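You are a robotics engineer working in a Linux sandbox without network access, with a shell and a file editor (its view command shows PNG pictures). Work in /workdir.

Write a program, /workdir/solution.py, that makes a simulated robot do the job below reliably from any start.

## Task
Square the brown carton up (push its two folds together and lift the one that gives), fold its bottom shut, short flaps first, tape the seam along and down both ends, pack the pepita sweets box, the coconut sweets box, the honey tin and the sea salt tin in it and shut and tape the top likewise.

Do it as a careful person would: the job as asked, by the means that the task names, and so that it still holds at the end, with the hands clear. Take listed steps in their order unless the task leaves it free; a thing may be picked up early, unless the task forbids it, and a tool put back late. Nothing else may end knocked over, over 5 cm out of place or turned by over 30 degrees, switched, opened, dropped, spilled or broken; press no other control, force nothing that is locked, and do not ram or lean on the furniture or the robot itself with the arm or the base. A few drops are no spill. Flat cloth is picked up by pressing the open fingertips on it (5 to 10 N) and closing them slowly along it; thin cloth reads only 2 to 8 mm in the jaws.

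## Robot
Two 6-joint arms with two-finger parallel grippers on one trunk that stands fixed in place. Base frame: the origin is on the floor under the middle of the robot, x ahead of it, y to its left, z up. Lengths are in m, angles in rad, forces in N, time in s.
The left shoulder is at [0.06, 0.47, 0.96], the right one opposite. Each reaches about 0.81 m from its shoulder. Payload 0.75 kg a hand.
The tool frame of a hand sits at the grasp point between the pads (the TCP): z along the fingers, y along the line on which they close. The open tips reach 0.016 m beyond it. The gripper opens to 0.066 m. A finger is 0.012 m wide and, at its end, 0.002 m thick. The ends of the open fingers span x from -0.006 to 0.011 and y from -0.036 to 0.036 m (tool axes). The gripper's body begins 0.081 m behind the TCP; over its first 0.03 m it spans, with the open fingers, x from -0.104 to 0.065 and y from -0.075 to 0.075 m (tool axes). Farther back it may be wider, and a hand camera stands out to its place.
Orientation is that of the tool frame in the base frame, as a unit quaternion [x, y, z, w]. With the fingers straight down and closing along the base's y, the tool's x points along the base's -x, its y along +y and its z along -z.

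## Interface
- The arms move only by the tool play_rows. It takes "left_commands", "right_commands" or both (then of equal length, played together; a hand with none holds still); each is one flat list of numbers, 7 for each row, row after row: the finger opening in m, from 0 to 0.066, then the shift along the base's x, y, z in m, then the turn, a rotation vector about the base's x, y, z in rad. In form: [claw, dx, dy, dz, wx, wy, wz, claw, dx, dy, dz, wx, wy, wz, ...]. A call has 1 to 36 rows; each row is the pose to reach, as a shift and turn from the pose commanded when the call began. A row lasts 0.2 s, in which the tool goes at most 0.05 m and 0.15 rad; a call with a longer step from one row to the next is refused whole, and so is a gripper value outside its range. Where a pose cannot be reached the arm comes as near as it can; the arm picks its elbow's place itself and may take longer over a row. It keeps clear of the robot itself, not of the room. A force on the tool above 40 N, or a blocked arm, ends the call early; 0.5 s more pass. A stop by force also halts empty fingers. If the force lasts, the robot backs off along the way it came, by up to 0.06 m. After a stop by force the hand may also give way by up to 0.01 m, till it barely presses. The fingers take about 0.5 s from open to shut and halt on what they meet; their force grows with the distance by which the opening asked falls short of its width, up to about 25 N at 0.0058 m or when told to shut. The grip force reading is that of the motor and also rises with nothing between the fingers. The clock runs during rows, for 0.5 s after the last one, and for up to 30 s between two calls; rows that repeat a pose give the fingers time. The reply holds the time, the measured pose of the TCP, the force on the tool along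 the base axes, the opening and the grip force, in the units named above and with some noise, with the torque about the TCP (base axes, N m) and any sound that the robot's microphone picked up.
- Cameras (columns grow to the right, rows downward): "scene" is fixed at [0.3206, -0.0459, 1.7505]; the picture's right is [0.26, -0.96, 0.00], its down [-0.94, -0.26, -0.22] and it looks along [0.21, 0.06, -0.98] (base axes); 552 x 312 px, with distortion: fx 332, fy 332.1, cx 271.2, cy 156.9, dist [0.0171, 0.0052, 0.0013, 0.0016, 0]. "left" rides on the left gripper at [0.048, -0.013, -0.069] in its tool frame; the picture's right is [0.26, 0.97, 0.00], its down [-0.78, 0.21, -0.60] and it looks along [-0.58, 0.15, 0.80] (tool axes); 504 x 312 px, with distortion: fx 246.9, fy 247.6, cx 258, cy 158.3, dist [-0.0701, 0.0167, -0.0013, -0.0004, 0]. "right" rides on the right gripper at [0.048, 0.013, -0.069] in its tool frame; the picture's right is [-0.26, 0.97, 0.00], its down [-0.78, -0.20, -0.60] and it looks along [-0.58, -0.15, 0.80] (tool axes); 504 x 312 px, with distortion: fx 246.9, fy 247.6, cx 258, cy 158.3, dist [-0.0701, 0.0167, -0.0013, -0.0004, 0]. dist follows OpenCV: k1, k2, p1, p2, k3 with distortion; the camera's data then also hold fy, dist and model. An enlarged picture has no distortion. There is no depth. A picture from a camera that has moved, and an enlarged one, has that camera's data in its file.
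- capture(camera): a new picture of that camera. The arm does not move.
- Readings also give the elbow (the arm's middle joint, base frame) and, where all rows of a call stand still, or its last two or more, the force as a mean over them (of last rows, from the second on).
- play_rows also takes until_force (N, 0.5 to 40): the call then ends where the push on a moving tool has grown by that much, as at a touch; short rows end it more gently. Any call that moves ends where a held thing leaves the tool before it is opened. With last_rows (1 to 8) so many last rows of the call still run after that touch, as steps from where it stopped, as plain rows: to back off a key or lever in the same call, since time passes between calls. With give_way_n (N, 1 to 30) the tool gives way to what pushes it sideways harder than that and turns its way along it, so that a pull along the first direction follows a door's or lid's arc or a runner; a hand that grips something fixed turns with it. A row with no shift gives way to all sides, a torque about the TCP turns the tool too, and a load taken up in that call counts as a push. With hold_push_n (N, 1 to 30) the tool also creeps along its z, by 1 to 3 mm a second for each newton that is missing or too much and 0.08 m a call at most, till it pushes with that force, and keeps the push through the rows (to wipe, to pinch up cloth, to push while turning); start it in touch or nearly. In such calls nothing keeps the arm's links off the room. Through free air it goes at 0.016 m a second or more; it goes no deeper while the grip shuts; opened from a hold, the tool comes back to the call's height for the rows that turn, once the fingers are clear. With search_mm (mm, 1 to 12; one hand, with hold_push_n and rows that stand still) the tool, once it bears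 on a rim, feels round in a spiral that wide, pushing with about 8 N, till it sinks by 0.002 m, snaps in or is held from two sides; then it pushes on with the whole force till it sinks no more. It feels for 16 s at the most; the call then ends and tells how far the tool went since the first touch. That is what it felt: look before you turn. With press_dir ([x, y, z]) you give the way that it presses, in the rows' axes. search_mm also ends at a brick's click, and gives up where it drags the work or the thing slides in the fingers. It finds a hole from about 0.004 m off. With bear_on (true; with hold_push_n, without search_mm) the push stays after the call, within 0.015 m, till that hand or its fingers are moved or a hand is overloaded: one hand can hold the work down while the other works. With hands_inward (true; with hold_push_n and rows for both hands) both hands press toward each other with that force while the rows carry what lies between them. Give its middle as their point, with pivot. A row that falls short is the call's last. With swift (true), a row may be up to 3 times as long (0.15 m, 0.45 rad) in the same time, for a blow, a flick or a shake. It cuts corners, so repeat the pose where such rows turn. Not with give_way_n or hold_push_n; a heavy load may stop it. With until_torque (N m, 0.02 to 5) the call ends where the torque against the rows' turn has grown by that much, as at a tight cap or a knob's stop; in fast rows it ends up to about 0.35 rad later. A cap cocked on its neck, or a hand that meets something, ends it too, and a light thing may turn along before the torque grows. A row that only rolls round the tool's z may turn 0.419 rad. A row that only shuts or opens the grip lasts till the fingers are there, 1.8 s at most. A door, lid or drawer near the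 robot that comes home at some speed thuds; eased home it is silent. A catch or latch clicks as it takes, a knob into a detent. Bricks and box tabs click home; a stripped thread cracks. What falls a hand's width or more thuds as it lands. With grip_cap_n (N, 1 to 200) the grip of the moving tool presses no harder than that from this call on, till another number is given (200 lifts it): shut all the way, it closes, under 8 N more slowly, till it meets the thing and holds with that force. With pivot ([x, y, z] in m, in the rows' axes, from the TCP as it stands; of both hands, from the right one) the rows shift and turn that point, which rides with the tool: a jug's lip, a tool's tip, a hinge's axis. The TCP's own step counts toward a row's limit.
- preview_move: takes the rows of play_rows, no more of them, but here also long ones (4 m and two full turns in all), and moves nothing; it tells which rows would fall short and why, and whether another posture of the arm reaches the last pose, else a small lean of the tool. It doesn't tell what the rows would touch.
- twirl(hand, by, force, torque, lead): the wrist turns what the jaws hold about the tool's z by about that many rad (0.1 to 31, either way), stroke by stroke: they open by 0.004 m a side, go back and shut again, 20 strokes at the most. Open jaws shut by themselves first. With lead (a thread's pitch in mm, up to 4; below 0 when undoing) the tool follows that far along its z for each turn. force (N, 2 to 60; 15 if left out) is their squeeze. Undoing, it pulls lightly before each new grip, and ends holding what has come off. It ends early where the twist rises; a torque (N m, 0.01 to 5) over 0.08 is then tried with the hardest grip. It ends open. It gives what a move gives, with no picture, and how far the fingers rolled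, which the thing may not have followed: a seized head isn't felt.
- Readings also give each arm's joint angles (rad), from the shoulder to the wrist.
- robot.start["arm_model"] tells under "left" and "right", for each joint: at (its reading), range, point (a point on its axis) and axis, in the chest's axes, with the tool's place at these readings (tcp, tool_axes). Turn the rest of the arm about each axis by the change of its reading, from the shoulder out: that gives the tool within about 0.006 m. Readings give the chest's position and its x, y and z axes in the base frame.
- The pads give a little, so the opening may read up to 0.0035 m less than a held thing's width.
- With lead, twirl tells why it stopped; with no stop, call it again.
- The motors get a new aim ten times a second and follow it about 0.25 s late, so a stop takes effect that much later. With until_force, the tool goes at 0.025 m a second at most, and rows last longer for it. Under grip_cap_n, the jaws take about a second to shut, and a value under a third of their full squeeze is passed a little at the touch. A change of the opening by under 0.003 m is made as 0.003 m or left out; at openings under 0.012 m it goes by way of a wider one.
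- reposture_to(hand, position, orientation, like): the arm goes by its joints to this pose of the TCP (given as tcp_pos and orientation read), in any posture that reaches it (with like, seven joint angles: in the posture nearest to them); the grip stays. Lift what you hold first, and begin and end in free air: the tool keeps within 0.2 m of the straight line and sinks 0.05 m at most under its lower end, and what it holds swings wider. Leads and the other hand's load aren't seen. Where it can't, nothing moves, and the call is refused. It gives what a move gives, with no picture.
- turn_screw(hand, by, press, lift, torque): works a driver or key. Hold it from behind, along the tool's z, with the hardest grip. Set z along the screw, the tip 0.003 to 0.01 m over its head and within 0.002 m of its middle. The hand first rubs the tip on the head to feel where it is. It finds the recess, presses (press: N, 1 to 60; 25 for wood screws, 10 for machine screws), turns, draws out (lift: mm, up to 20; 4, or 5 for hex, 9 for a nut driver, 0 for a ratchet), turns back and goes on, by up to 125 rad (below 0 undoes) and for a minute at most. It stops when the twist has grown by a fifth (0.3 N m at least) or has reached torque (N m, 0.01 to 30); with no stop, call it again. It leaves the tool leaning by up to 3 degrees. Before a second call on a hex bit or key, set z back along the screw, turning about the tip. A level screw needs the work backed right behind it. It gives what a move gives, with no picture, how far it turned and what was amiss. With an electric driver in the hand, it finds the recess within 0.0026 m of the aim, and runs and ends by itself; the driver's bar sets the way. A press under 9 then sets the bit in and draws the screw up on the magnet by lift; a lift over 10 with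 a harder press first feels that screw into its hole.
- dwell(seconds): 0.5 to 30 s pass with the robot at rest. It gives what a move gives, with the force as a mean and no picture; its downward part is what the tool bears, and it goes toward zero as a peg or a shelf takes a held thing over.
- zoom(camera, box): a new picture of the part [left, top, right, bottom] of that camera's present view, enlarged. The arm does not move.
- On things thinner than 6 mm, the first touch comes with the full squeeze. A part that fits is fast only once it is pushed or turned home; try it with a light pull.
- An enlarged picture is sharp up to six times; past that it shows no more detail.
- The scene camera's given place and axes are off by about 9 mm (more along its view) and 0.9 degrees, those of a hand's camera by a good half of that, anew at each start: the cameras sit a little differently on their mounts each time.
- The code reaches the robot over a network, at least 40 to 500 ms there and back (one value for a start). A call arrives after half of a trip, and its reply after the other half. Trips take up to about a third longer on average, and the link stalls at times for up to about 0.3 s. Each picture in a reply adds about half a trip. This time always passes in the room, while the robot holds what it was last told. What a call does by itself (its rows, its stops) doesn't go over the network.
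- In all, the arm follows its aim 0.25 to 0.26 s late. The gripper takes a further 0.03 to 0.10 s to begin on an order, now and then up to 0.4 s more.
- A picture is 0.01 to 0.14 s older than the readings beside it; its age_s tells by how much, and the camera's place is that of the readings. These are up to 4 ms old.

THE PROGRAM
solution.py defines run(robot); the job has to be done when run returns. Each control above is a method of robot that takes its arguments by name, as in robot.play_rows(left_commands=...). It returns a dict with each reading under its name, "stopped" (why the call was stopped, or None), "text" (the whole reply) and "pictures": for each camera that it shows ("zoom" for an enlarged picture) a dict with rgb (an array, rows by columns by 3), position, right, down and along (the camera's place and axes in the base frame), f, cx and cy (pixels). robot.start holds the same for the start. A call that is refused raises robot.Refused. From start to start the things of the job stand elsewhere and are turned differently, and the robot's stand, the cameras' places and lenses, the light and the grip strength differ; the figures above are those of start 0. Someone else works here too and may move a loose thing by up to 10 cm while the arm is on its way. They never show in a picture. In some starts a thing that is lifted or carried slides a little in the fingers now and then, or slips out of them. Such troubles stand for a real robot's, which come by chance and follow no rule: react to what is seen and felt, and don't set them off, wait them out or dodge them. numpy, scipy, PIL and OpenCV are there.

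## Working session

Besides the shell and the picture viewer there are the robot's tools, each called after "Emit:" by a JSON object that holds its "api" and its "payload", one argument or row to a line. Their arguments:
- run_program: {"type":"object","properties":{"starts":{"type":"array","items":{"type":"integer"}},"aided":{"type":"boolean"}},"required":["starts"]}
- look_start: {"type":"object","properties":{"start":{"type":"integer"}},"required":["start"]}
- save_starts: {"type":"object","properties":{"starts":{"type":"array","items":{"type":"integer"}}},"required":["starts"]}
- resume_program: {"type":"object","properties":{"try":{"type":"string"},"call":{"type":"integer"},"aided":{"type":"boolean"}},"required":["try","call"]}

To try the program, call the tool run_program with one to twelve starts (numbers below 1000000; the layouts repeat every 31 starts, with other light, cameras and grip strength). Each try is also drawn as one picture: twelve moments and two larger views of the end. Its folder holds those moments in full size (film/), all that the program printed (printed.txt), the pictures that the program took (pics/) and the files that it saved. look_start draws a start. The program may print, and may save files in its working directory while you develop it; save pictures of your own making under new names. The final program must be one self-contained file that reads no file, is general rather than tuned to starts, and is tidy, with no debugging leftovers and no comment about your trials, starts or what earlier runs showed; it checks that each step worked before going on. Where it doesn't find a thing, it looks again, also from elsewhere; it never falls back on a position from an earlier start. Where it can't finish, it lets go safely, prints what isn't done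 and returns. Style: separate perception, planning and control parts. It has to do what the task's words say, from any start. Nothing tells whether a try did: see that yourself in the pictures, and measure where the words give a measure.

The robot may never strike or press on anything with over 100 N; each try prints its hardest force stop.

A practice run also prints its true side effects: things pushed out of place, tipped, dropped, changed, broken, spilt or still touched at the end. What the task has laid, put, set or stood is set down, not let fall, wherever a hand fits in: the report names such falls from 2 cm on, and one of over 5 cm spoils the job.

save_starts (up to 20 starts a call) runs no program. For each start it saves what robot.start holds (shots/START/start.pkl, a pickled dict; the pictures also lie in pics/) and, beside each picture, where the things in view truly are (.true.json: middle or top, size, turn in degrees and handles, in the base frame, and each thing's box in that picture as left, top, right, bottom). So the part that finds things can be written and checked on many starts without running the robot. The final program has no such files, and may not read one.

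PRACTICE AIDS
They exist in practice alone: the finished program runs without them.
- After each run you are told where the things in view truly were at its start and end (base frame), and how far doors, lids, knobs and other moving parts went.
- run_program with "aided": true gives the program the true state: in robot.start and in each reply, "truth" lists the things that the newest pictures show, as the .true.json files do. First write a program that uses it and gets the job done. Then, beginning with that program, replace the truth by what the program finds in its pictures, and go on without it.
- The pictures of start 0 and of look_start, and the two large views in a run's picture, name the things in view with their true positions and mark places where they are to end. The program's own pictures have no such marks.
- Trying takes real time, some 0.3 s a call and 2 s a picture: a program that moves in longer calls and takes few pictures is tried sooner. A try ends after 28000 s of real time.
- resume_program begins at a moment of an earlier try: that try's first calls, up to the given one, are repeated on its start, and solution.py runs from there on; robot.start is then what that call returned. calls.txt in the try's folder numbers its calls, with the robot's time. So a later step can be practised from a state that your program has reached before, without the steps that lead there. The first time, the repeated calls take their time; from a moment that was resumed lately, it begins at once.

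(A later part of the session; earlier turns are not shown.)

```bash
cd /workdir; ls; wc -l part/*.py tools/*
```

```text
__pycache__
exp
part
pics
runs
shots
solution.py
src
start0
tools
   192 part/0_geometry.py
   222 part/1_perception.py
   285 part/2_shapes.py
   162 part/3_planning.py
   314 part/4_strokes.py
   199 part/4z_plans.py
   281 part/5_control.py
   165 part/6_lookout.py
   434 part/7_job.py
   111 tools/ba.py
   117 tools/dev.py
     9 tools/dry
     2 tools/dryall
     8 tools/dryr
    24 tools/fine.py
    28 tools/fit.py
     3 tools/from
     3 tools/last
    32 tools/lib.py
    14 tools/mk
    37 tools/mock.py
    15 tools/mont.py
    18 tools/pk.py
    15 tools/trace.py
     8 tools/unroll.py
    41 tools/util.py
    46 tools/world.py
  2785 total
```

```bash
cd /workdir; cat part/5_control.py
```

```text
# ======================================================================================================
# Control
# ======================================================================================================

class Slip(Setback):
    """What a hand held has left it."""


class Arm:
    """One arm's readings and what it was last told. Its orders allow for the joints' give and friction."""

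    def __init__(self, side, readings):
        self.side = side
        self.nominal = self.kinematics = Kinematics(side)
        self.read(readings)
        self.opening = min(self.width, OPEN)
        self.hold_nothing()
        self.lose_track()

    def hold_nothing(self):
        self.carried, self.load = [], []
        self.contact = (0, 0, 0)      # the point that pushes, in the hand's frame

    def read(self, readings):
        self.q = np.delete(vec(*readings[f'{self.side}_joint angles']), 2)
        self.force = vec(*readings[f'{self.side}_wrist_force'])
        self.torque = vec(*readings[f'{self.side}_ft_torque'])
        self.width = readings[f'{self.side}_grip_width']

    def lose_track(self):
        """Take the measured pose for the commanded one, which is not known at the start or after a stop."""
        self.goal_q, self.order = self.q, self.tool_pose(self.q)
        self.push, self.strain, self.trim, self.heading = np.zeros(3), np.zeros(6), np.zeros(6), np.zeros(6)
        self.on_track = False

    @property
    def pose(self):
        return self.kinematics.hand(self.q)

    @property
    def goal(self):
        return self.kinematics.hand(self.goal_q)

    def balls(self):
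        return self.kinematics.balls(self.q, self.width, self.carried)

    def tool_pose(self, q):
        return self.nominal.hand(q) @ inverse(FINGERTIPS)

    def postures_along(self, path):
        both = self.kinematics.postures(path)
        q = both[np.abs(both[:, 0] - self.goal_q).sum(1).argmin()]
        if not ((q[1:] > JOINT_LOW) & (q[1:] < JOINT_HIGH) & (np.abs(np.diff(q, axis=0)) < 1)).all():
            raise Setback(f'the {self.side} hand cannot reach')
        return q[1:]

    def orders(self, postures, pushes):
        """The tool poses to command so that the arm goes through the postures, pushing with these forces."""
        links = self.kinematics.links(postures)
        weight = sum(self.kinematics.torques(links, link, point, -9.81 * mass * Z)
                     for link, mass, point in [*LINK_MASSES, *self.load])
        strains = self.kinematics.torques(links, 6, self.contact, pushes) * JOINT_GIVE
        told = []
        for q, sag, strain in zip(postures, weight * JOINT_GIVE, strains):
            self.heading = np.clip(self.heading + (q + strain - self.goal_q - self.strain) / 0.003, -1, 1)
            self.trim = self.trim * math.exp(-np.abs(q - self.goal_q).max() / 0.3)
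            self.goal_q, self.strain = q, strain
            told.append(q + strain - sag + self.heading * JOINT_DRAG + self.trim)
        self.push = pushes[-1]
        return self.tool_pose(np.array(told))


class Rig:
    """Moves the arms and takes the pictures."""

    def __init__(self, robot):
        self.robot = robot
        self.arms = {side: Arm(side, robot.start) for side in SIDES}
        self.calibration = Calibration()
        self.sounds = ''

    def adopt(self, calibration):
        self.calibration = calibration
        for side, arm in self.arms.items():
            arm.kinematics = calibration.arm(side)

    def call(self, control, sides, **arguments):
        try:
            reply = getattr(self.robot, control)(**arguments)
        except self.robot.Refused as refusal:
            trouble = f'refused: {refusal}'
        else:
            for arm in self.arms.values():
                arm.read(reply)
            self.sounds += str(reply.get('heard', ''))
            trouble = reply['stopped'] or next((key for key in reply if 'out of reach' in key), None)
        if trouble:
            for side in sides:
                self.arms[side].lose_track()
            raise (Slip if 'left the tool' in trouble else Setback)(trouble)

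    def play(self, orders, **options):
        """Command these tool poses, in rows no longer than the robot takes."""
        paths = filled_in([np.concatenate([[self.arms[side].order], poses]) for side, poses in orders.items()],
                          0.049, 8.4)
        for first in range(1, len(paths[0]), 36):
            commands = {}
            for side, path in zip(orders, paths):
                arm, poses = self.arms[side], path[first:first + 36]
                rows = np.c_[np.full(len(poses), arm.opening), place_of(poses - arm.order),
                             turn_of(poses @ inverse(arm.order))]
                commands[f'{side}_commands'], arm.order = rows.ravel().tolist(), poses[-1]
            self.call('play_rows', orders, **commands, **options)

    def follow(self, paths, speed=0.1, pushes=None, openings=None, **options):
        """Lead one hand, or both in step, through poses. A push builds up along the way and stays till the next move."""
        ways = [np.concatenate([[self.arms[side].goal], np.reshape(path, (-1, 4, 4))]) for side, path in paths.items()]
        postures = {side: self.arms[side].postures_along(path)
                    for side, path in zip(paths, filled_in(ways, 0.2 * speed, min(7.0, 2 + 50 * speed)))}
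        orders = {}
        for side, q in postures.items():
            arm = self.arms[side]
            arm.opening = (openings or {}).get(side, arm.opening)
            orders[side] = arm.orders(q, np.linspace(arm.push, (pushes or {}).get(side, 0 * Z), len(q) + 1)[1:])
        self.play(orders, **options)

    def move(self, side, path, speed=0.1, push=0 * Z):
        self.follow({side: path}, speed, {side: push})

    def grip(self, side, opening, force=200):
        """Open or close a hand where it stands. The robot takes what gives way in the jaws for lost, so go on then."""
        goal, push = self.arms[side].goal, self.arms[side].push
        for _ in range(3):
            with contextlib.suppress(Slip):
                self.follow({side: [goal] * 3}, pushes={side: push}, openings={side: opening}, grip_cap_n=force)
                return

    def settle(self, *sides, tolerance=0.0012):
        """Trim the orders till the hands stand at their goals or meet firm resistance."""
        for _ in range(3):
            arms = [arm for arm in map(self.arms.get, sides)
                    if length(place_of(arm.goal - arm.pose)) > tolerance and length(arm.force) < 10]
            for arm in arms:
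                arm.trim = arm.trim + 0.8 * np.clip(arm.goal_q - arm.q, -0.03, 0.03)
                arm.heading = np.clip(arm.heading + (arm.goal_q - arm.q) / 0.004, -1, 1)
            if arms:
                self.follow({arm.side: arm.goal for arm in arms}, pushes={arm.side: arm.push for arm in arms})

    def swing(self, side, q):
        """Go to a posture by the joints, which also makes the commanded pose known."""
        arm = self.arms[side]
        arm.order, arm.on_track = arm.orders(q[None], np.zeros((1, 3)))[0], True
        self.call('reposture_to', [side], hand=side, position=place_of(arm.order).tolist(),
                  orientation=Rotation.from_matrix(arm.order[:3, :3]).as_quat().tolist(),
                  like=np.insert(q, 2, 0).tolist())

    def travel(self, side, route):
        """Go along a route of postures: in rows where the wrist is bent, by the joints where it is straight."""
        arm, way = self.arms[side], []
        for start, end in zip(route, route[1:]):
            hands = arm.kinematics.hand(np.linspace(start, end, 11))
            rows = max(length(np.diff(place_of(hands), axis=0)).max() / 0.0045, np.abs(end - start).max() / 0.25,
                       length(turn_of(hands[1:] @ inverse(hands[:-1]))).max() / 0.0135)
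            way.extend(np.linspace(start, end, 2 + int(rows * (1.5 if arm.carried else 1)))[1:])
        bends = np.abs(np.r_[route[0][4], np.array(way)[:, 4]])
        straight = np.minimum(bends[1:], bends[:-1]) < STRAIGHT_WRIST - 0.01
        for by_joints, stretch in itertools.groupby(zip(straight, way), lambda pair: pair[0]):
            q = np.array([posture for _, posture in stretch])
            if by_joints:
                self.swing(side, q[-1])
            else:
                self.play({side: arm.orders(q, np.zeros((len(q), 3)))})
        if not arm.on_track:
            self.swing(side, route[-1])

    def wait(self, seconds):
        self.call('dwell', [], seconds=seconds)

    def view(self, camera, box=None):
        """A new picture, enlarged from the box if one is given."""
        if box is None:
            picture = self.robot.capture(camera=camera)['pictures'][camera]
        else:
            picture = self.robot.zoom(camera=camera, box=[int(round(edge)) for edge in box])['pictures']['zoom']
        view = View(picture, camera, self.arms[camera].q if camera in SIDES else None)
        view.pose = self.calibration.camera_poses([view])[0]
        view.balls = tuple(map(np.concatenate, zip(*(arm.kinematics.balls(arm.q, arm.width)
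                                                     for arm in self.arms.values()))))
        return view


class Taper:
    """Leads the tape gun in the right hand over the carton, which the left hand holds down."""

    def __init__(self, lookout, carton_pose):
        self.lookout, self.rig, self.frame, self.axes = lookout, lookout.rig, carton_pose, carton_pose[:3, :3]
        self.left, self.right = self.rig.arms.values()
        self.hold, self.twist, self.drift, self.slide = ON_HANDLE, 0.0, np.zeros(3), 0.0
        self.unbroken = True

    def move(self, place, push=0 * Z):
        """Bring the roller to a place. Gives how far from it the hand has ended, which the next move makes up for."""
        goal = roller_at(*place) @ self.hold @ about_z(self.twist)
        self.rig.follow({'left': self.left.goal, 'right': self.frame @ at(self.drift) @ goal}, 0.05,
                        {'left': self.axes @ vec(-0.4 * push[0], 0, -19), 'right': self.axes @ push})
        miss = place_of(inverse(self.frame) @ self.right.pose - goal)
        self.drift = np.clip(self.drift - 0.7 * miss, -0.01, 0.01) * (push == 0)
        return miss

    def fly(self, places):
        self.twist = 0.0
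        for place in places:
            self.move(place)

    def line_up(self, places):
        """Fly through the places, and at the last turn the hand by as much as the gun has swivelled in it."""
        self.fly(places)
        swivel = self.lookout.swivel(self.right.pose @ inverse(shift(self.slide) @ ON_HANDLE))
        print('sw%.0f' % swivel, end=' ')
        for part in (1, 0.6, 0.3, 0):
            self.hold = shift(self.slide) @ inverse(swivelled(part * swivel)) @ ON_HANDLE
            path = self.frame @ roller_at(*places[-1]) @ self.hold
            if self.lookout.planner.rated('right', path, 0.023, ['carton'])[0] > 0:
                break
        self.fly(places[-1:])

    def feel_top(self):
        """Touch the carton beside the seam, where no tape is drawn, to learn where the fingers have the handle."""
        above, on = ((0.04, z, 78, -0.047) for z in (0.03, ROLLER_RADIUS))
        self.line_up([above])
        self.slide = -self.move(on, -3 * Z)[2]
        print('felt %.1f' % (self.slide * -1e3), end=' ')
        self.hold = shift(self.slide) @ self.hold
        self.fly([above])

    def bearing(self, way):
        """The roller's push along a way, as the wrist's torque tells it, and that push's lever."""
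        into_hand = self.right.pose[:3, :3].T
        torque = (into_hand @ self.right.torque - np.cross(GUN_BALANCE, into_hand @ (-9.81 * GUN_MASS * Z)))[2]
        lever = np.cross(self.right.contact, into_hand @ self.axes @ -way)[2]
        return torque / lever, lever

    def press(self, place, way, force):
        """Roll to a place. The handle gives in the fingers, so the wrist twists on till the roller bears there.

        Gives what was heard.
        """
        self.rig.sounds = ''
        for gain in (4, 7, 10, 10, 10, 0):
            miss = self.move(place, force * way)
            borne, lever = self.bearing(way)
            if borne > force - 0.3:
                break
            self.twist = np.clip(self.twist - np.clip(gain * lever * (force + 0.4 - borne), -4, 4), -16, 16)
        print('%.1f/%.0f%s' % (borne, self.twist, self.rig.sounds.replace('rip', 'r').replace('snap', 'S').replace(', ', '')), *[(miss * 1e3).round().astype(int)] * int(length(miss) > .009), end=' ')
        return self.rig.sounds

    def roll(self, places, way, force):
        """Lay tape through the places. It rips as it unrolls, so a silent stretch is rolled again, harder."""
        self.press(places[0], way, force)
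        for start, end in zip(places, places[1:]):
            heard = self.press(end, way, force)
            if 'rip' not in heard:
                force += 0.6
                self.line_up(np.array([end, start]) - 0.01 * vec(way[0], way[2], 0))
                heard += self.press(start, way, force) + self.press(end, way, force)
            self.unbroken &= 'rip' in heard and not ('snap' in heard and way[2])
        print('|', end=' ')

    def cut(self):
        """Tilt the blade onto the tape till it is heard to part."""
        lowest, *tilted = TAPE_STROKE['cut']
        self.press(lowest, X, 5)
        for place in tilted:
            if 'snap' in self.press(place, X, 5):
                break
        self.rig.sounds = ''
        self.fly(TAPE_STROKE['off'])
        print('off', self.rig.sounds)
```

```bash
cd /workdir; cat part/7_job.py
```

```text
# ======================================================================================================
# The job
# ======================================================================================================

TRIES = 5


class Job:
    def __init__(self, robot):
        self.rig = Rig(robot)
        self.planner = Planner(self.rig.arms)
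        self.lookout = Lookout(self.rig, self.planner)
        self.left, self.right = self.rig.arms.values()
        self.plans = Plans(self.planner, NOMINAL_TABLE_Z, 0.0)
        self.carton = self.gun_home = None
        self.setbacks = 0

    def attempt(self, step, *arguments):
        """Do a step. After a setback the hands withdraw, and the step begins again from what is seen then."""
        for self.setbacks in range(TRIES):
            try:
                step(*arguments)
                return True
            except Setback as setback:
                print(f'Setback: {setback}')
                self.withdraw()
        return False

    def withdraw(self):
        for side, arm in self.rig.arms.items():
            with contextlib.suppress(Setback):
                if arm.width > arm.opening + 0.0005:
                    self.rig.grip(side, min(arm.width + 0.02, OPEN))
                arm.hold_nothing()
                self.rig.move(side, self.plans.retreat(side, arm.goal, arm.opening), 0.06)
            with contextlib.suppress(Setback):
                self.lookout.go(side, RESTING)

    def approach(self, side, path, opening, touching=('carton',)):
        """Bring a hand to the start of a path, in a posture from which it can follow all of it."""
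        ease, q = self.planner.rated(side, path, opening, touching)
        if ease < -0.3:
            raise Setback(f'the {side} hand has no room or reach')
        self.rig.arms[side].opening = opening
        self.lookout.go(side, q)

    def grasp(self, side, name, path, opening, width, force=200, clear=0.06):
        """Close a hand on a thing of about this width at the start of the path along which it is to go."""
        self.approach(side, joined(backed(path[0], clear), path), opening, [name, 'carton'])
        self.rig.move(side, backed(path[0], 0.8 * clear))
        self.rig.settle(side)
        self.lookout.confirm(name, [side])
        self.rig.move(side, path[0], 0.06)
        self.rig.settle(side)
        if name in GOODS:
            self.lookout.confirm(name, [side])
        self.rig.grip(side, 0, force)
        if abs(self.rig.arms[side].width + 0.002 - width) > 0.005:
            raise Setback(f'the {side} hand has missed the {name}')

    def let_go(self, side, opening, clear=0.06):
        self.rig.grip(side, opening)
        self.rig.move(side, backed(self.rig.arms[side].goal, clear))

    def squeeze(self, paths, force, speed=0.05):
        """Lead both hands along their paths while they push toward each other. Gives their distance."""
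        toward = unit(place_of(joined(paths['right'])[-1] - joined(paths['left'])[-1]))
        self.rig.follow(paths, speed, {'left': force * toward, 'right': -force * toward})
        return length(place_of(self.left.pose - self.right.pose))

    def look_around(self):
        self.lookout.survey()
        self.plans = Plans(self.planner, self.lookout.table_z, self.lookout.table_front)
        self.gun_home = self.lookout.poses['tape gun']

    def find_gun(self):
        return self.lookout.find('tape gun', TAPE_GUN, ['right'], range(-50, 51, 10), 0.17)

    def slide_gun(self, gun, spot):
        path = slid(gun, spot) @ ON_HANDLE
        self.grasp('right', 'tape gun', path, 0.05, 0.024)
        self.rig.move('right', path)
        self.let_go('right', 0.05)
        self.lookout.note('tape gun', TAPE_GUN, spot)

    def make_room(self):
        gun = self.find_gun()
        self.slide_gun(gun, self.plans.gun_aside(gun))

    def feel_table(self, poses):
        """How much higher than expected each hand, with its closed tips, finds the table under its pose."""
        level = self.lookout.table_z + 0.0012
        down = {side: raised(pose, level - 0.002 - pose[2, 3]) for side, pose in poses.items()}
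        self.rig.follow(down, 0.05)
        self.rig.follow(down, pushes=dict.fromkeys(poses, -5 * Z))
        return {side: self.rig.arms[side].pose[2, 3] - level for side in poses}

    def square_up(self):
        flat = self.lookout.find('carton', FLAT_CARTON, SIDES, range(-45, 46, 6), 0.2)
        drag = self.plans.dragging_flat(flat)
        if drag is not None:
            self.approach('right', hovering(drag), OPEN)
            self.rig.move('right', drag[0], 0.06)
            self.rig.move('right', drag[0], push=-6 * Z)
            self.rig.move('right', drag, 0.06, -6 * Z)
            self.rig.move('right', raised(drag[-1], 0.05))
            self.lookout.note('carton', FLAT_CARTON, drag[-1] @ inverse(drag[0]) @ flat)
            flat = self.lookout.find('carton', FLAT_CARTON, SIDES, range(-45, 46, 6), 0.2)
        bed, holds = self.plans.squaring(flat, self.plans.work_pose(ON_FLAPS))
        for side in SIDES:
            self.approach(side, squaring(side, holds[side], flat, bed), 0)
        self.lookout.confirm('carton', [])
        mark('folds')
        lifts = self.feel_table({side: flat @ in_fold(side, holds[side][0], gap=0.014) for side in SIDES})
        lifts['right'] += (0, -0.0015, 0.0015)[self.setbacks % 3]

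        def folds(wall, gap=0.0):
            return {side: raised(flat @ in_fold(side, holds[side][0], wall, gap=gap), lifts[side]) for side in SIDES}

        for gap in (0.009, 0.005):
            self.rig.follow(folds(2, gap), 0.03)
            self.rig.settle(*SIDES, tolerance=0.0007)
        misses = dict.fromkeys(SIDES, 0.0)
        for _ in range(3):
            self.rig.follow({side: raised(path, -misses[side]) for side, path in folds(2, (0.005, -0.001)).items()}, 0.02)
            errors = {side: self.rig.arms[side].pose[2, 3] - pose[2, 3] for side, pose in folds(2).items()}
            print('seat', [round(float(e * 1e3), 1) for e in errors.values()], end=' ')
            if max(map(abs, errors.values())) < 0.0008:
                break
            misses = {side: misses[side] + 0.8 * errors[side] for side in SIDES}
        span = self.squeeze({side: raised(path, -misses[side]) for side, path in folds([2, 2, 2, 2.5]).items()}, 12)
        self.squeeze(folds(15), 12, 0.025)
        gain = span - self.squeeze(folds(30), 8)
        state('30 %.4f %.4f' % (span, gain))
        if not 0.004 < gain < 0.022:
            self.squeeze(folds([15, 3]), 8)
            self.squeeze(folds(2, 0.01), 0)
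            raise Setback('the fold has not given')
        self.squeeze(folds([40, 50]), 4)
        self.squeeze(folds([60, 70, LIFTED]), 4)
        paths = {side: overbending(side, holds[side], flat, bed) for side in SIDES}
        for i, force in enumerate((4, 4, 4, 2, 1, 0, 0)):
            self.squeeze({side: raised(paths[side][i], lifts[side]) for side in SIDES}, force, 0.07)
            if i == 2:
                self.rig.wait(12)
        self.rig.follow({side: backed(arm.goal, 0.04) for side, arm in self.rig.arms.items()})
        self.lookout.note('carton', Carton(bed @ LYING).shape, bed @ LYING)
        self.carton = self.lookout.find_carton(Carton(bed @ LYING))

    def stand_up(self):
        standing = self.plans.work_pose(ON_FLAPS)
        path = self.plans.stand_up(self.carton, standing)
        self.grasp('right', 'carton', path, 0.04, CARD, clear=0.045)
        self.rig.move('right', path, 0.08)
        state('up')
        self.let_go('right', 0.03, 0.045)
        self.lookout.note('carton', Carton(standing).shape, standing)
        self.carton = self.lookout.find_carton(Carton(standing))

    def begin(self, name):
        """Bring the hand that does a stroke over its start. Gives the rest of its path."""
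        side, opening = STROKES[name][:2]
        path = self.carton.pose @ self.plans.stroke(name, self.carton.pose)
        self.approach(side, path, opening)
        self.rig.settle(side)
        return path[1:]

    def bear_down(self, side, path, pushes):
        """Lead a hand that pushes on a flap through its poses, harder where it lags behind."""
        for pose, push in zip(path, pushes):
            for effort in (1, 1.35):
                self.rig.move(side, pose, 0.05, effort * (push if np.ndim(push) else -push * Z))
                lag = self.rig.arms[side].pose[2, 3] - pose[2, 3]
                if lag < 0.007:
                    break
            if lag > 0.016:
                raise Setback('a flap has jammed')

    def fold_long(self, flap, path):
        borne = np.array(RIGHT_FOLD)[:, :1] > self.carton.upper[flap] - 15 * (self.carton.upper[flap] < 15)
        self.bear_down(SIDES[flap == RIGHT], path, borne * LONG_PUSHES @ (self.carton.pose @ HINGES[flap])[:3, :3].T)
        self.note_flaps({flap: 90})

    def note_flaps(self, angles):
        self.carton = self.carton._replace(upper=tuple(angles.get(*item) for item in enumerate(self.carton.upper)))
        self.lookout.note('carton', self.carton.shape, self.carton.pose)

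    def fold_short(self, flap, name):
        side, path = STROKES[name].side, self.begin(name)
        self.lookout.confirm('carton', [])
        self.bear_down(side, path, SHORT_PUSHES)
        self.rig.move(side, easing_off(path))
        self.note_flaps({flap: 48})
        self.carton = self.lookout.find_carton(self.carton, radius=0.05)
        compare('creased'); mark('creased')
        if self.carton.upper[flap] < 30:
            raise Setback(f'could not {name}')

    def nip_near_flap(self, deeper):
        """Bend the near flap so far into the carton that it springs back no farther than to shut."""
        path = raised(self.begin('nip the near flap'), -deeper)
        self.lookout.confirm('carton', ['right'])
        self.rig.move('right', path[:3], 0.06)
        self.bear_down('right', path[3:5], (4, 4))
        self.rig.settle('right', tolerance=0.002)
        self.rig.move('right', path[4], push=-2 * Z)
        self.rig.grip('right', 0.017)
        self.rig.wait(6)
        state('nipped %.4f' % self.right.width)
        self.rig.grip('right', ASTRIDE)
        self.rig.move('right', raised(path[4], 0.1))
        self.note_flaps({NEAR: 90})
        self.carton = self.lookout.find_carton(self.carton, radius=0.05)
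        compare('nipped'); mark('nipped')

    def fold_short_flaps(self, height):
        for flap, name in ((FAR, 'fold the far flap'), (NEAR, 'fold the near flap')):
            if self.carton.upper[flap] < 30:
                self.keep_in_reach(height)
                self.fold_short(flap, name)
        for deeper in (0, 0.004, 0.008, 0.012):
            if self.carton.upper[NEAR] < 85:
                self.keep_in_reach(height)
                self.nip_near_flap(deeper)
        if self.carton.upper[NEAR] < 84:
            raise Setback('the near flap does not stay down')
        self.keep_in_reach(height)

    def hold_far_flap(self):
        back, far = self.begin('back the carton'), self.begin('hold the far flap')
        self.lookout.confirm('carton', ['right'])
        self.rig.move('left', back, 0.05)
        self.bear_down('right', far, (0, 0, 1, 3, 4.5))
        self.rig.settle('right', tolerance=0.002)
        self.rig.move('left', backed(back[-1], 0.03))
        self.note_flaps({FAR: 95})

    def fold_long_flaps(self):
        """Fold the left flap onto the far one while that is held down, then the right flap, which then holds both."""
        far_is_free = self.carton.upper[RIGHT] < 25
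        if far_is_free:
            self.hold_far_flap()
        left = self.begin('fold the left flap')
        if self.carton.upper[LEFT] < 33:
            self.fold_long(LEFT, left)
            self.rig.move('left', left[len(LEFT_FOLD):-5], 0.07)
        self.bear_down('left', left[-5:], (0, 0, 2, 4, 7))
        self.note_flaps({FAR: 90, LEFT: 90})
        state('locked')
        if far_is_free:
            self.rig.move('right', backed(self.right.goal, 0.11))
        self.fold_long(RIGHT, self.begin('fold the right flap'))
        self.rig.follow({'left': raised(left[-1], 0.025), 'right': self.right.goal}, 0.04, {'right': -13 * Z})

    def hold_flaps(self):
        self.bear_down('left', self.begin('hold the flaps'), [4])
        self.rig.follow({'left': self.left.goal, 'right': self.right.goal}, pushes={'left': -14 * Z})
        self.rig.move('right', self.plans.retreat('right', self.right.goal, 0) if self.right.opening else
                      raised(self.right.goal, 0.06))
        state('held')
        self.carton = self.lookout.find_carton(self.carton, ['right'], 0.03)

    def tape_seam(self):
        """Take up the tape gun, lay a strip and put the gun down, the last also after a setback."""
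        pose, gun = self.carton.pose, self.find_gun()
        spot = self.plans.hoisting_spot(gun, pose)
        sliding, rising = slid(gun, spot) @ ON_HANDLE, hoisting(spot) @ ON_HANDLE
        there, back = carrying_gun(spot, pose)
        self.grasp('right', 'tape gun', joined(sliding, rising, there, pose @ taping(), back), 0.05, 0.024)
        self.lookout.forget('tape gun')
        self.rig.move('right', sliding)
        self.bear_gun(0.4, rising[:11])
        self.bear_gun(1, joined(rising[11:], there))
        mark('hoisted')
        try:
            unbroken = self.lay_tape()
        except Slip:
            raise
        except Setback:
            unbroken = False
            self.bear_gun(1, raised(self.right.goal, max(back[0, 2, 3] - self.right.goal[2, 3], 0.01)))
        self.rig.move('left', raised(self.left.goal, 0.06))
        self.bear_gun(1, joined(back, rising[:10:-1]))
        self.bear_gun(0.4, rising[10:0:-1])
        self.bear_gun(0, rising[0])
        self.rig.move('right', sliding[::-1])
        self.let_go('right', 0.05)
        self.lookout.note('tape gun', TAPE_GUN, gun)
        self.carton = self.lookout.find_carton(self.carton)
        if not (self.lookout.sees_tape(self.carton) and unbroken):
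            raise Setback('the tape has gaps')

    def lay_tape(self):
        taper = Taper(self.lookout, self.carton.pose)
        taper.feel_top()
        taper.line_up(TAPE_STROKE['to the far wall'])
        taper.roll(TAPE_STROKE['up'], -X, 5.2)
        taper.line_up(TAPE_STROKE['to the top'])
        taper.roll(TAPE_STROKE['over'], -Z, 8.5)
        self.rig.move('left', raised(self.left.goal, 0.04))
        self.rig.move('left', self.begin('hold the carton'), 0.05)
        taper.roll(TAPE_STROKE['along'], -Z, 8.5)
        taper.line_up(TAPE_STROKE['to the near wall'])
        taper.roll(TAPE_STROKE['down'], X, 5.2)
        taper.cut()
        return taper.unbroken

    def put_gun_back(self):
        for _ in range(3):
            gun = self.find_gun()
            if length(place_of(gun - self.gun_home)) < 0.015 and abs(yaw_of(gun @ inverse(self.gun_home))) < 8:
                return
            self.slide_gun(gun, self.gun_home)
        raise Setback('the tape gun is not in its place')

    def bear_gun(self, share, path):
        """Move the right hand while it bears this share of the tape gun's weight."""
        self.right.load, self.right.carried = [(6, share * GUN_MASS, GUN_BALANCE)], CARRIED_GUN if share else ()
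        self.right.contact = place_of(inverse(ON_HANDLE) @ ROLLER) * bool(share)
        self.rig.move('right', path, 0.08)

    def turn_over(self):
        end, paths = self.plans.turning(self.carton.pose)
        for side, opening in zip(SIDES, (0, OPEN)):
            self.approach(side, joined(*paths[side]), opening)
        self.rig.follow({side: paths[side][0][1] for side in SIDES})
        self.rig.settle(*SIDES)
        self.lookout.confirm('carton', [])
        self.rig.follow({side: paths[side][0][2] for side in SIDES}, 0.04)
        self.squeeze({side: paths[side][0][[2, 2]] for side in SIDES}, 7)
        state('squeezed')
        self.squeeze({side: paths[side][1][:8] for side in SIDES}, 7, 0.07)
        state('turned')
        self.squeeze({side: paths[side][1][8] for side in SIDES}, 7, 0.04)
        self.rig.follow({side: paths[side][1][9] for side in SIDES}, 0.05)
        self.rig.follow({side: paths[side][1][10] for side in SIDES})
        self.carton = Carton(end, lower=(90,) * 4)
        self.note_flaps({})
        self.carton = self.lookout.find_carton(self.carton)

    def move_carton(self, end):
        path = self.plans.shifting(self.carton, end)
        self.grasp('right', 'carton', path, 0.04, CARD)
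        self.rig.move('right', path, 0.07)
        self.rig.settle('right')
        self.let_go('right', 0.03)
        self.carton = self.carton._replace(pose=end)
        self.note_flaps({})
        self.carton = self.lookout.find_carton(self.carton)
        compare('moved'); mark('moved')

    def move_for_packing(self):
        self.carton = self.lookout.find_carton(self.carton) if self.setbacks else self.carton
        self.move_carton(self.plans.packing_pose())

    def keep_in_reach(self, height):
        """Bring the carton to the best place for the work, unless it stands nearly as well."""
        ease = self.plans.work_ease(self.carton.pose)
        if ease < 0.3:
            best = self.plans.work_pose(height)
            if ease < 0.3 * self.plans.work_ease(best):
                self.move_carton(best)

    def seal(self, height):
        self.carton = self.lookout.find_carton(self.carton) if self.setbacks else self.carton
        if max(self.carton.upper[LEFT::2]) < 25:
            self.fold_short_flaps(height)
        if min(self.carton.upper[LEFT::2]) < 76:
            self.fold_long_flaps()
        self.hold_flaps()
        mark('shut')
        self.tape_seam()

    def take(self, side, name, path):
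        self.grasp(side, name, path, OPEN, np.ptp(GOODS[name].corners[:, 1]), 9 if name.endswith('box') else 16)

    def hand_over(self, name, pose):
        path = self.plans.handing_over(name, pose, self.carton.pose)
        self.lookout.go('right', RESTING)
        self.take('left', name, path)
        self.rig.move('left', path[:-1], 0.08)
        self.rig.move('left', path[-1], 0.05, -2 * Z)
        self.let_go('left', OPEN)
        self.lookout.note_good(name, path[-1] @ inverse(path[0]) @ pose)
        self.lookout.go('left', RESTING)

    def pack(self, name):
        pose = self.lookout.find_good(name, ['left'])
        if self.plans.within_reach(name, pose, self.carton.pose) < 0.4:
            self.hand_over(name, pose)
        self.lookout.go('left', RESTING)
        path = self.plans.pack(name, self.lookout.find_good(name, ['right']), self.carton.pose)
        self.take('right', name, path)
        self.lookout.forget(name)
        self.rig.move('right', path[:3], 0.08)
        self.rig.settle('right')
        self.lookout.confirm('carton', [])
        mark('over')
        self.bear_down('right', path[3:], (0, 0, 0, 0))
        self.rig.settle('right', tolerance=0.002)
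        state('low %.4f' % self.right.width); goods(name)
        self.rig.grip('right', self.right.width + 0.01)
        self.rig.move('right', joined(raised(path[-1], 0.03), path[4:1:-1]))
        self.carton = self.lookout.find_carton(self.carton, ['right'], 0.03)
        pose = self.lookout.find_packed(name)
        if pose is None:
            raise Setback(f'the {name} is not in the carton')
        self.lookout.poses[name] = pose
        goods(name); mark(name)

    def steps(self):
        yield 'find the things', self.look_around
        yield 'make room', self.make_room
        yield 'square the carton up', self.square_up
        yield 'stand it up', self.stand_up
        yield 'shut and tape its bottom', self.seal, ON_FLAPS
        yield 'turn it over', self.turn_over
        yield 'move it to be packed', self.move_for_packing
        for name in SLOTS:
            yield f'pack the {name}', self.pack, name
        yield 'shut and tape its top', self.seal, ON_BOTTOM
        yield 'put the tape gun back', self.put_gun_back

    def run(self, first=0):
        steps = list(self.steps())[first:]
        while steps and self.attempt(*steps[0][1:]):
            mark(steps[0][0]); compare(steps[0][0][:12])
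            del steps[0]
        self.withdraw()
        print('Not done: ' + '; '.join(step[0] for step in steps) if steps else 'The carton is packed and taped shut.')


def run(robot):
    Job(robot).run()
```

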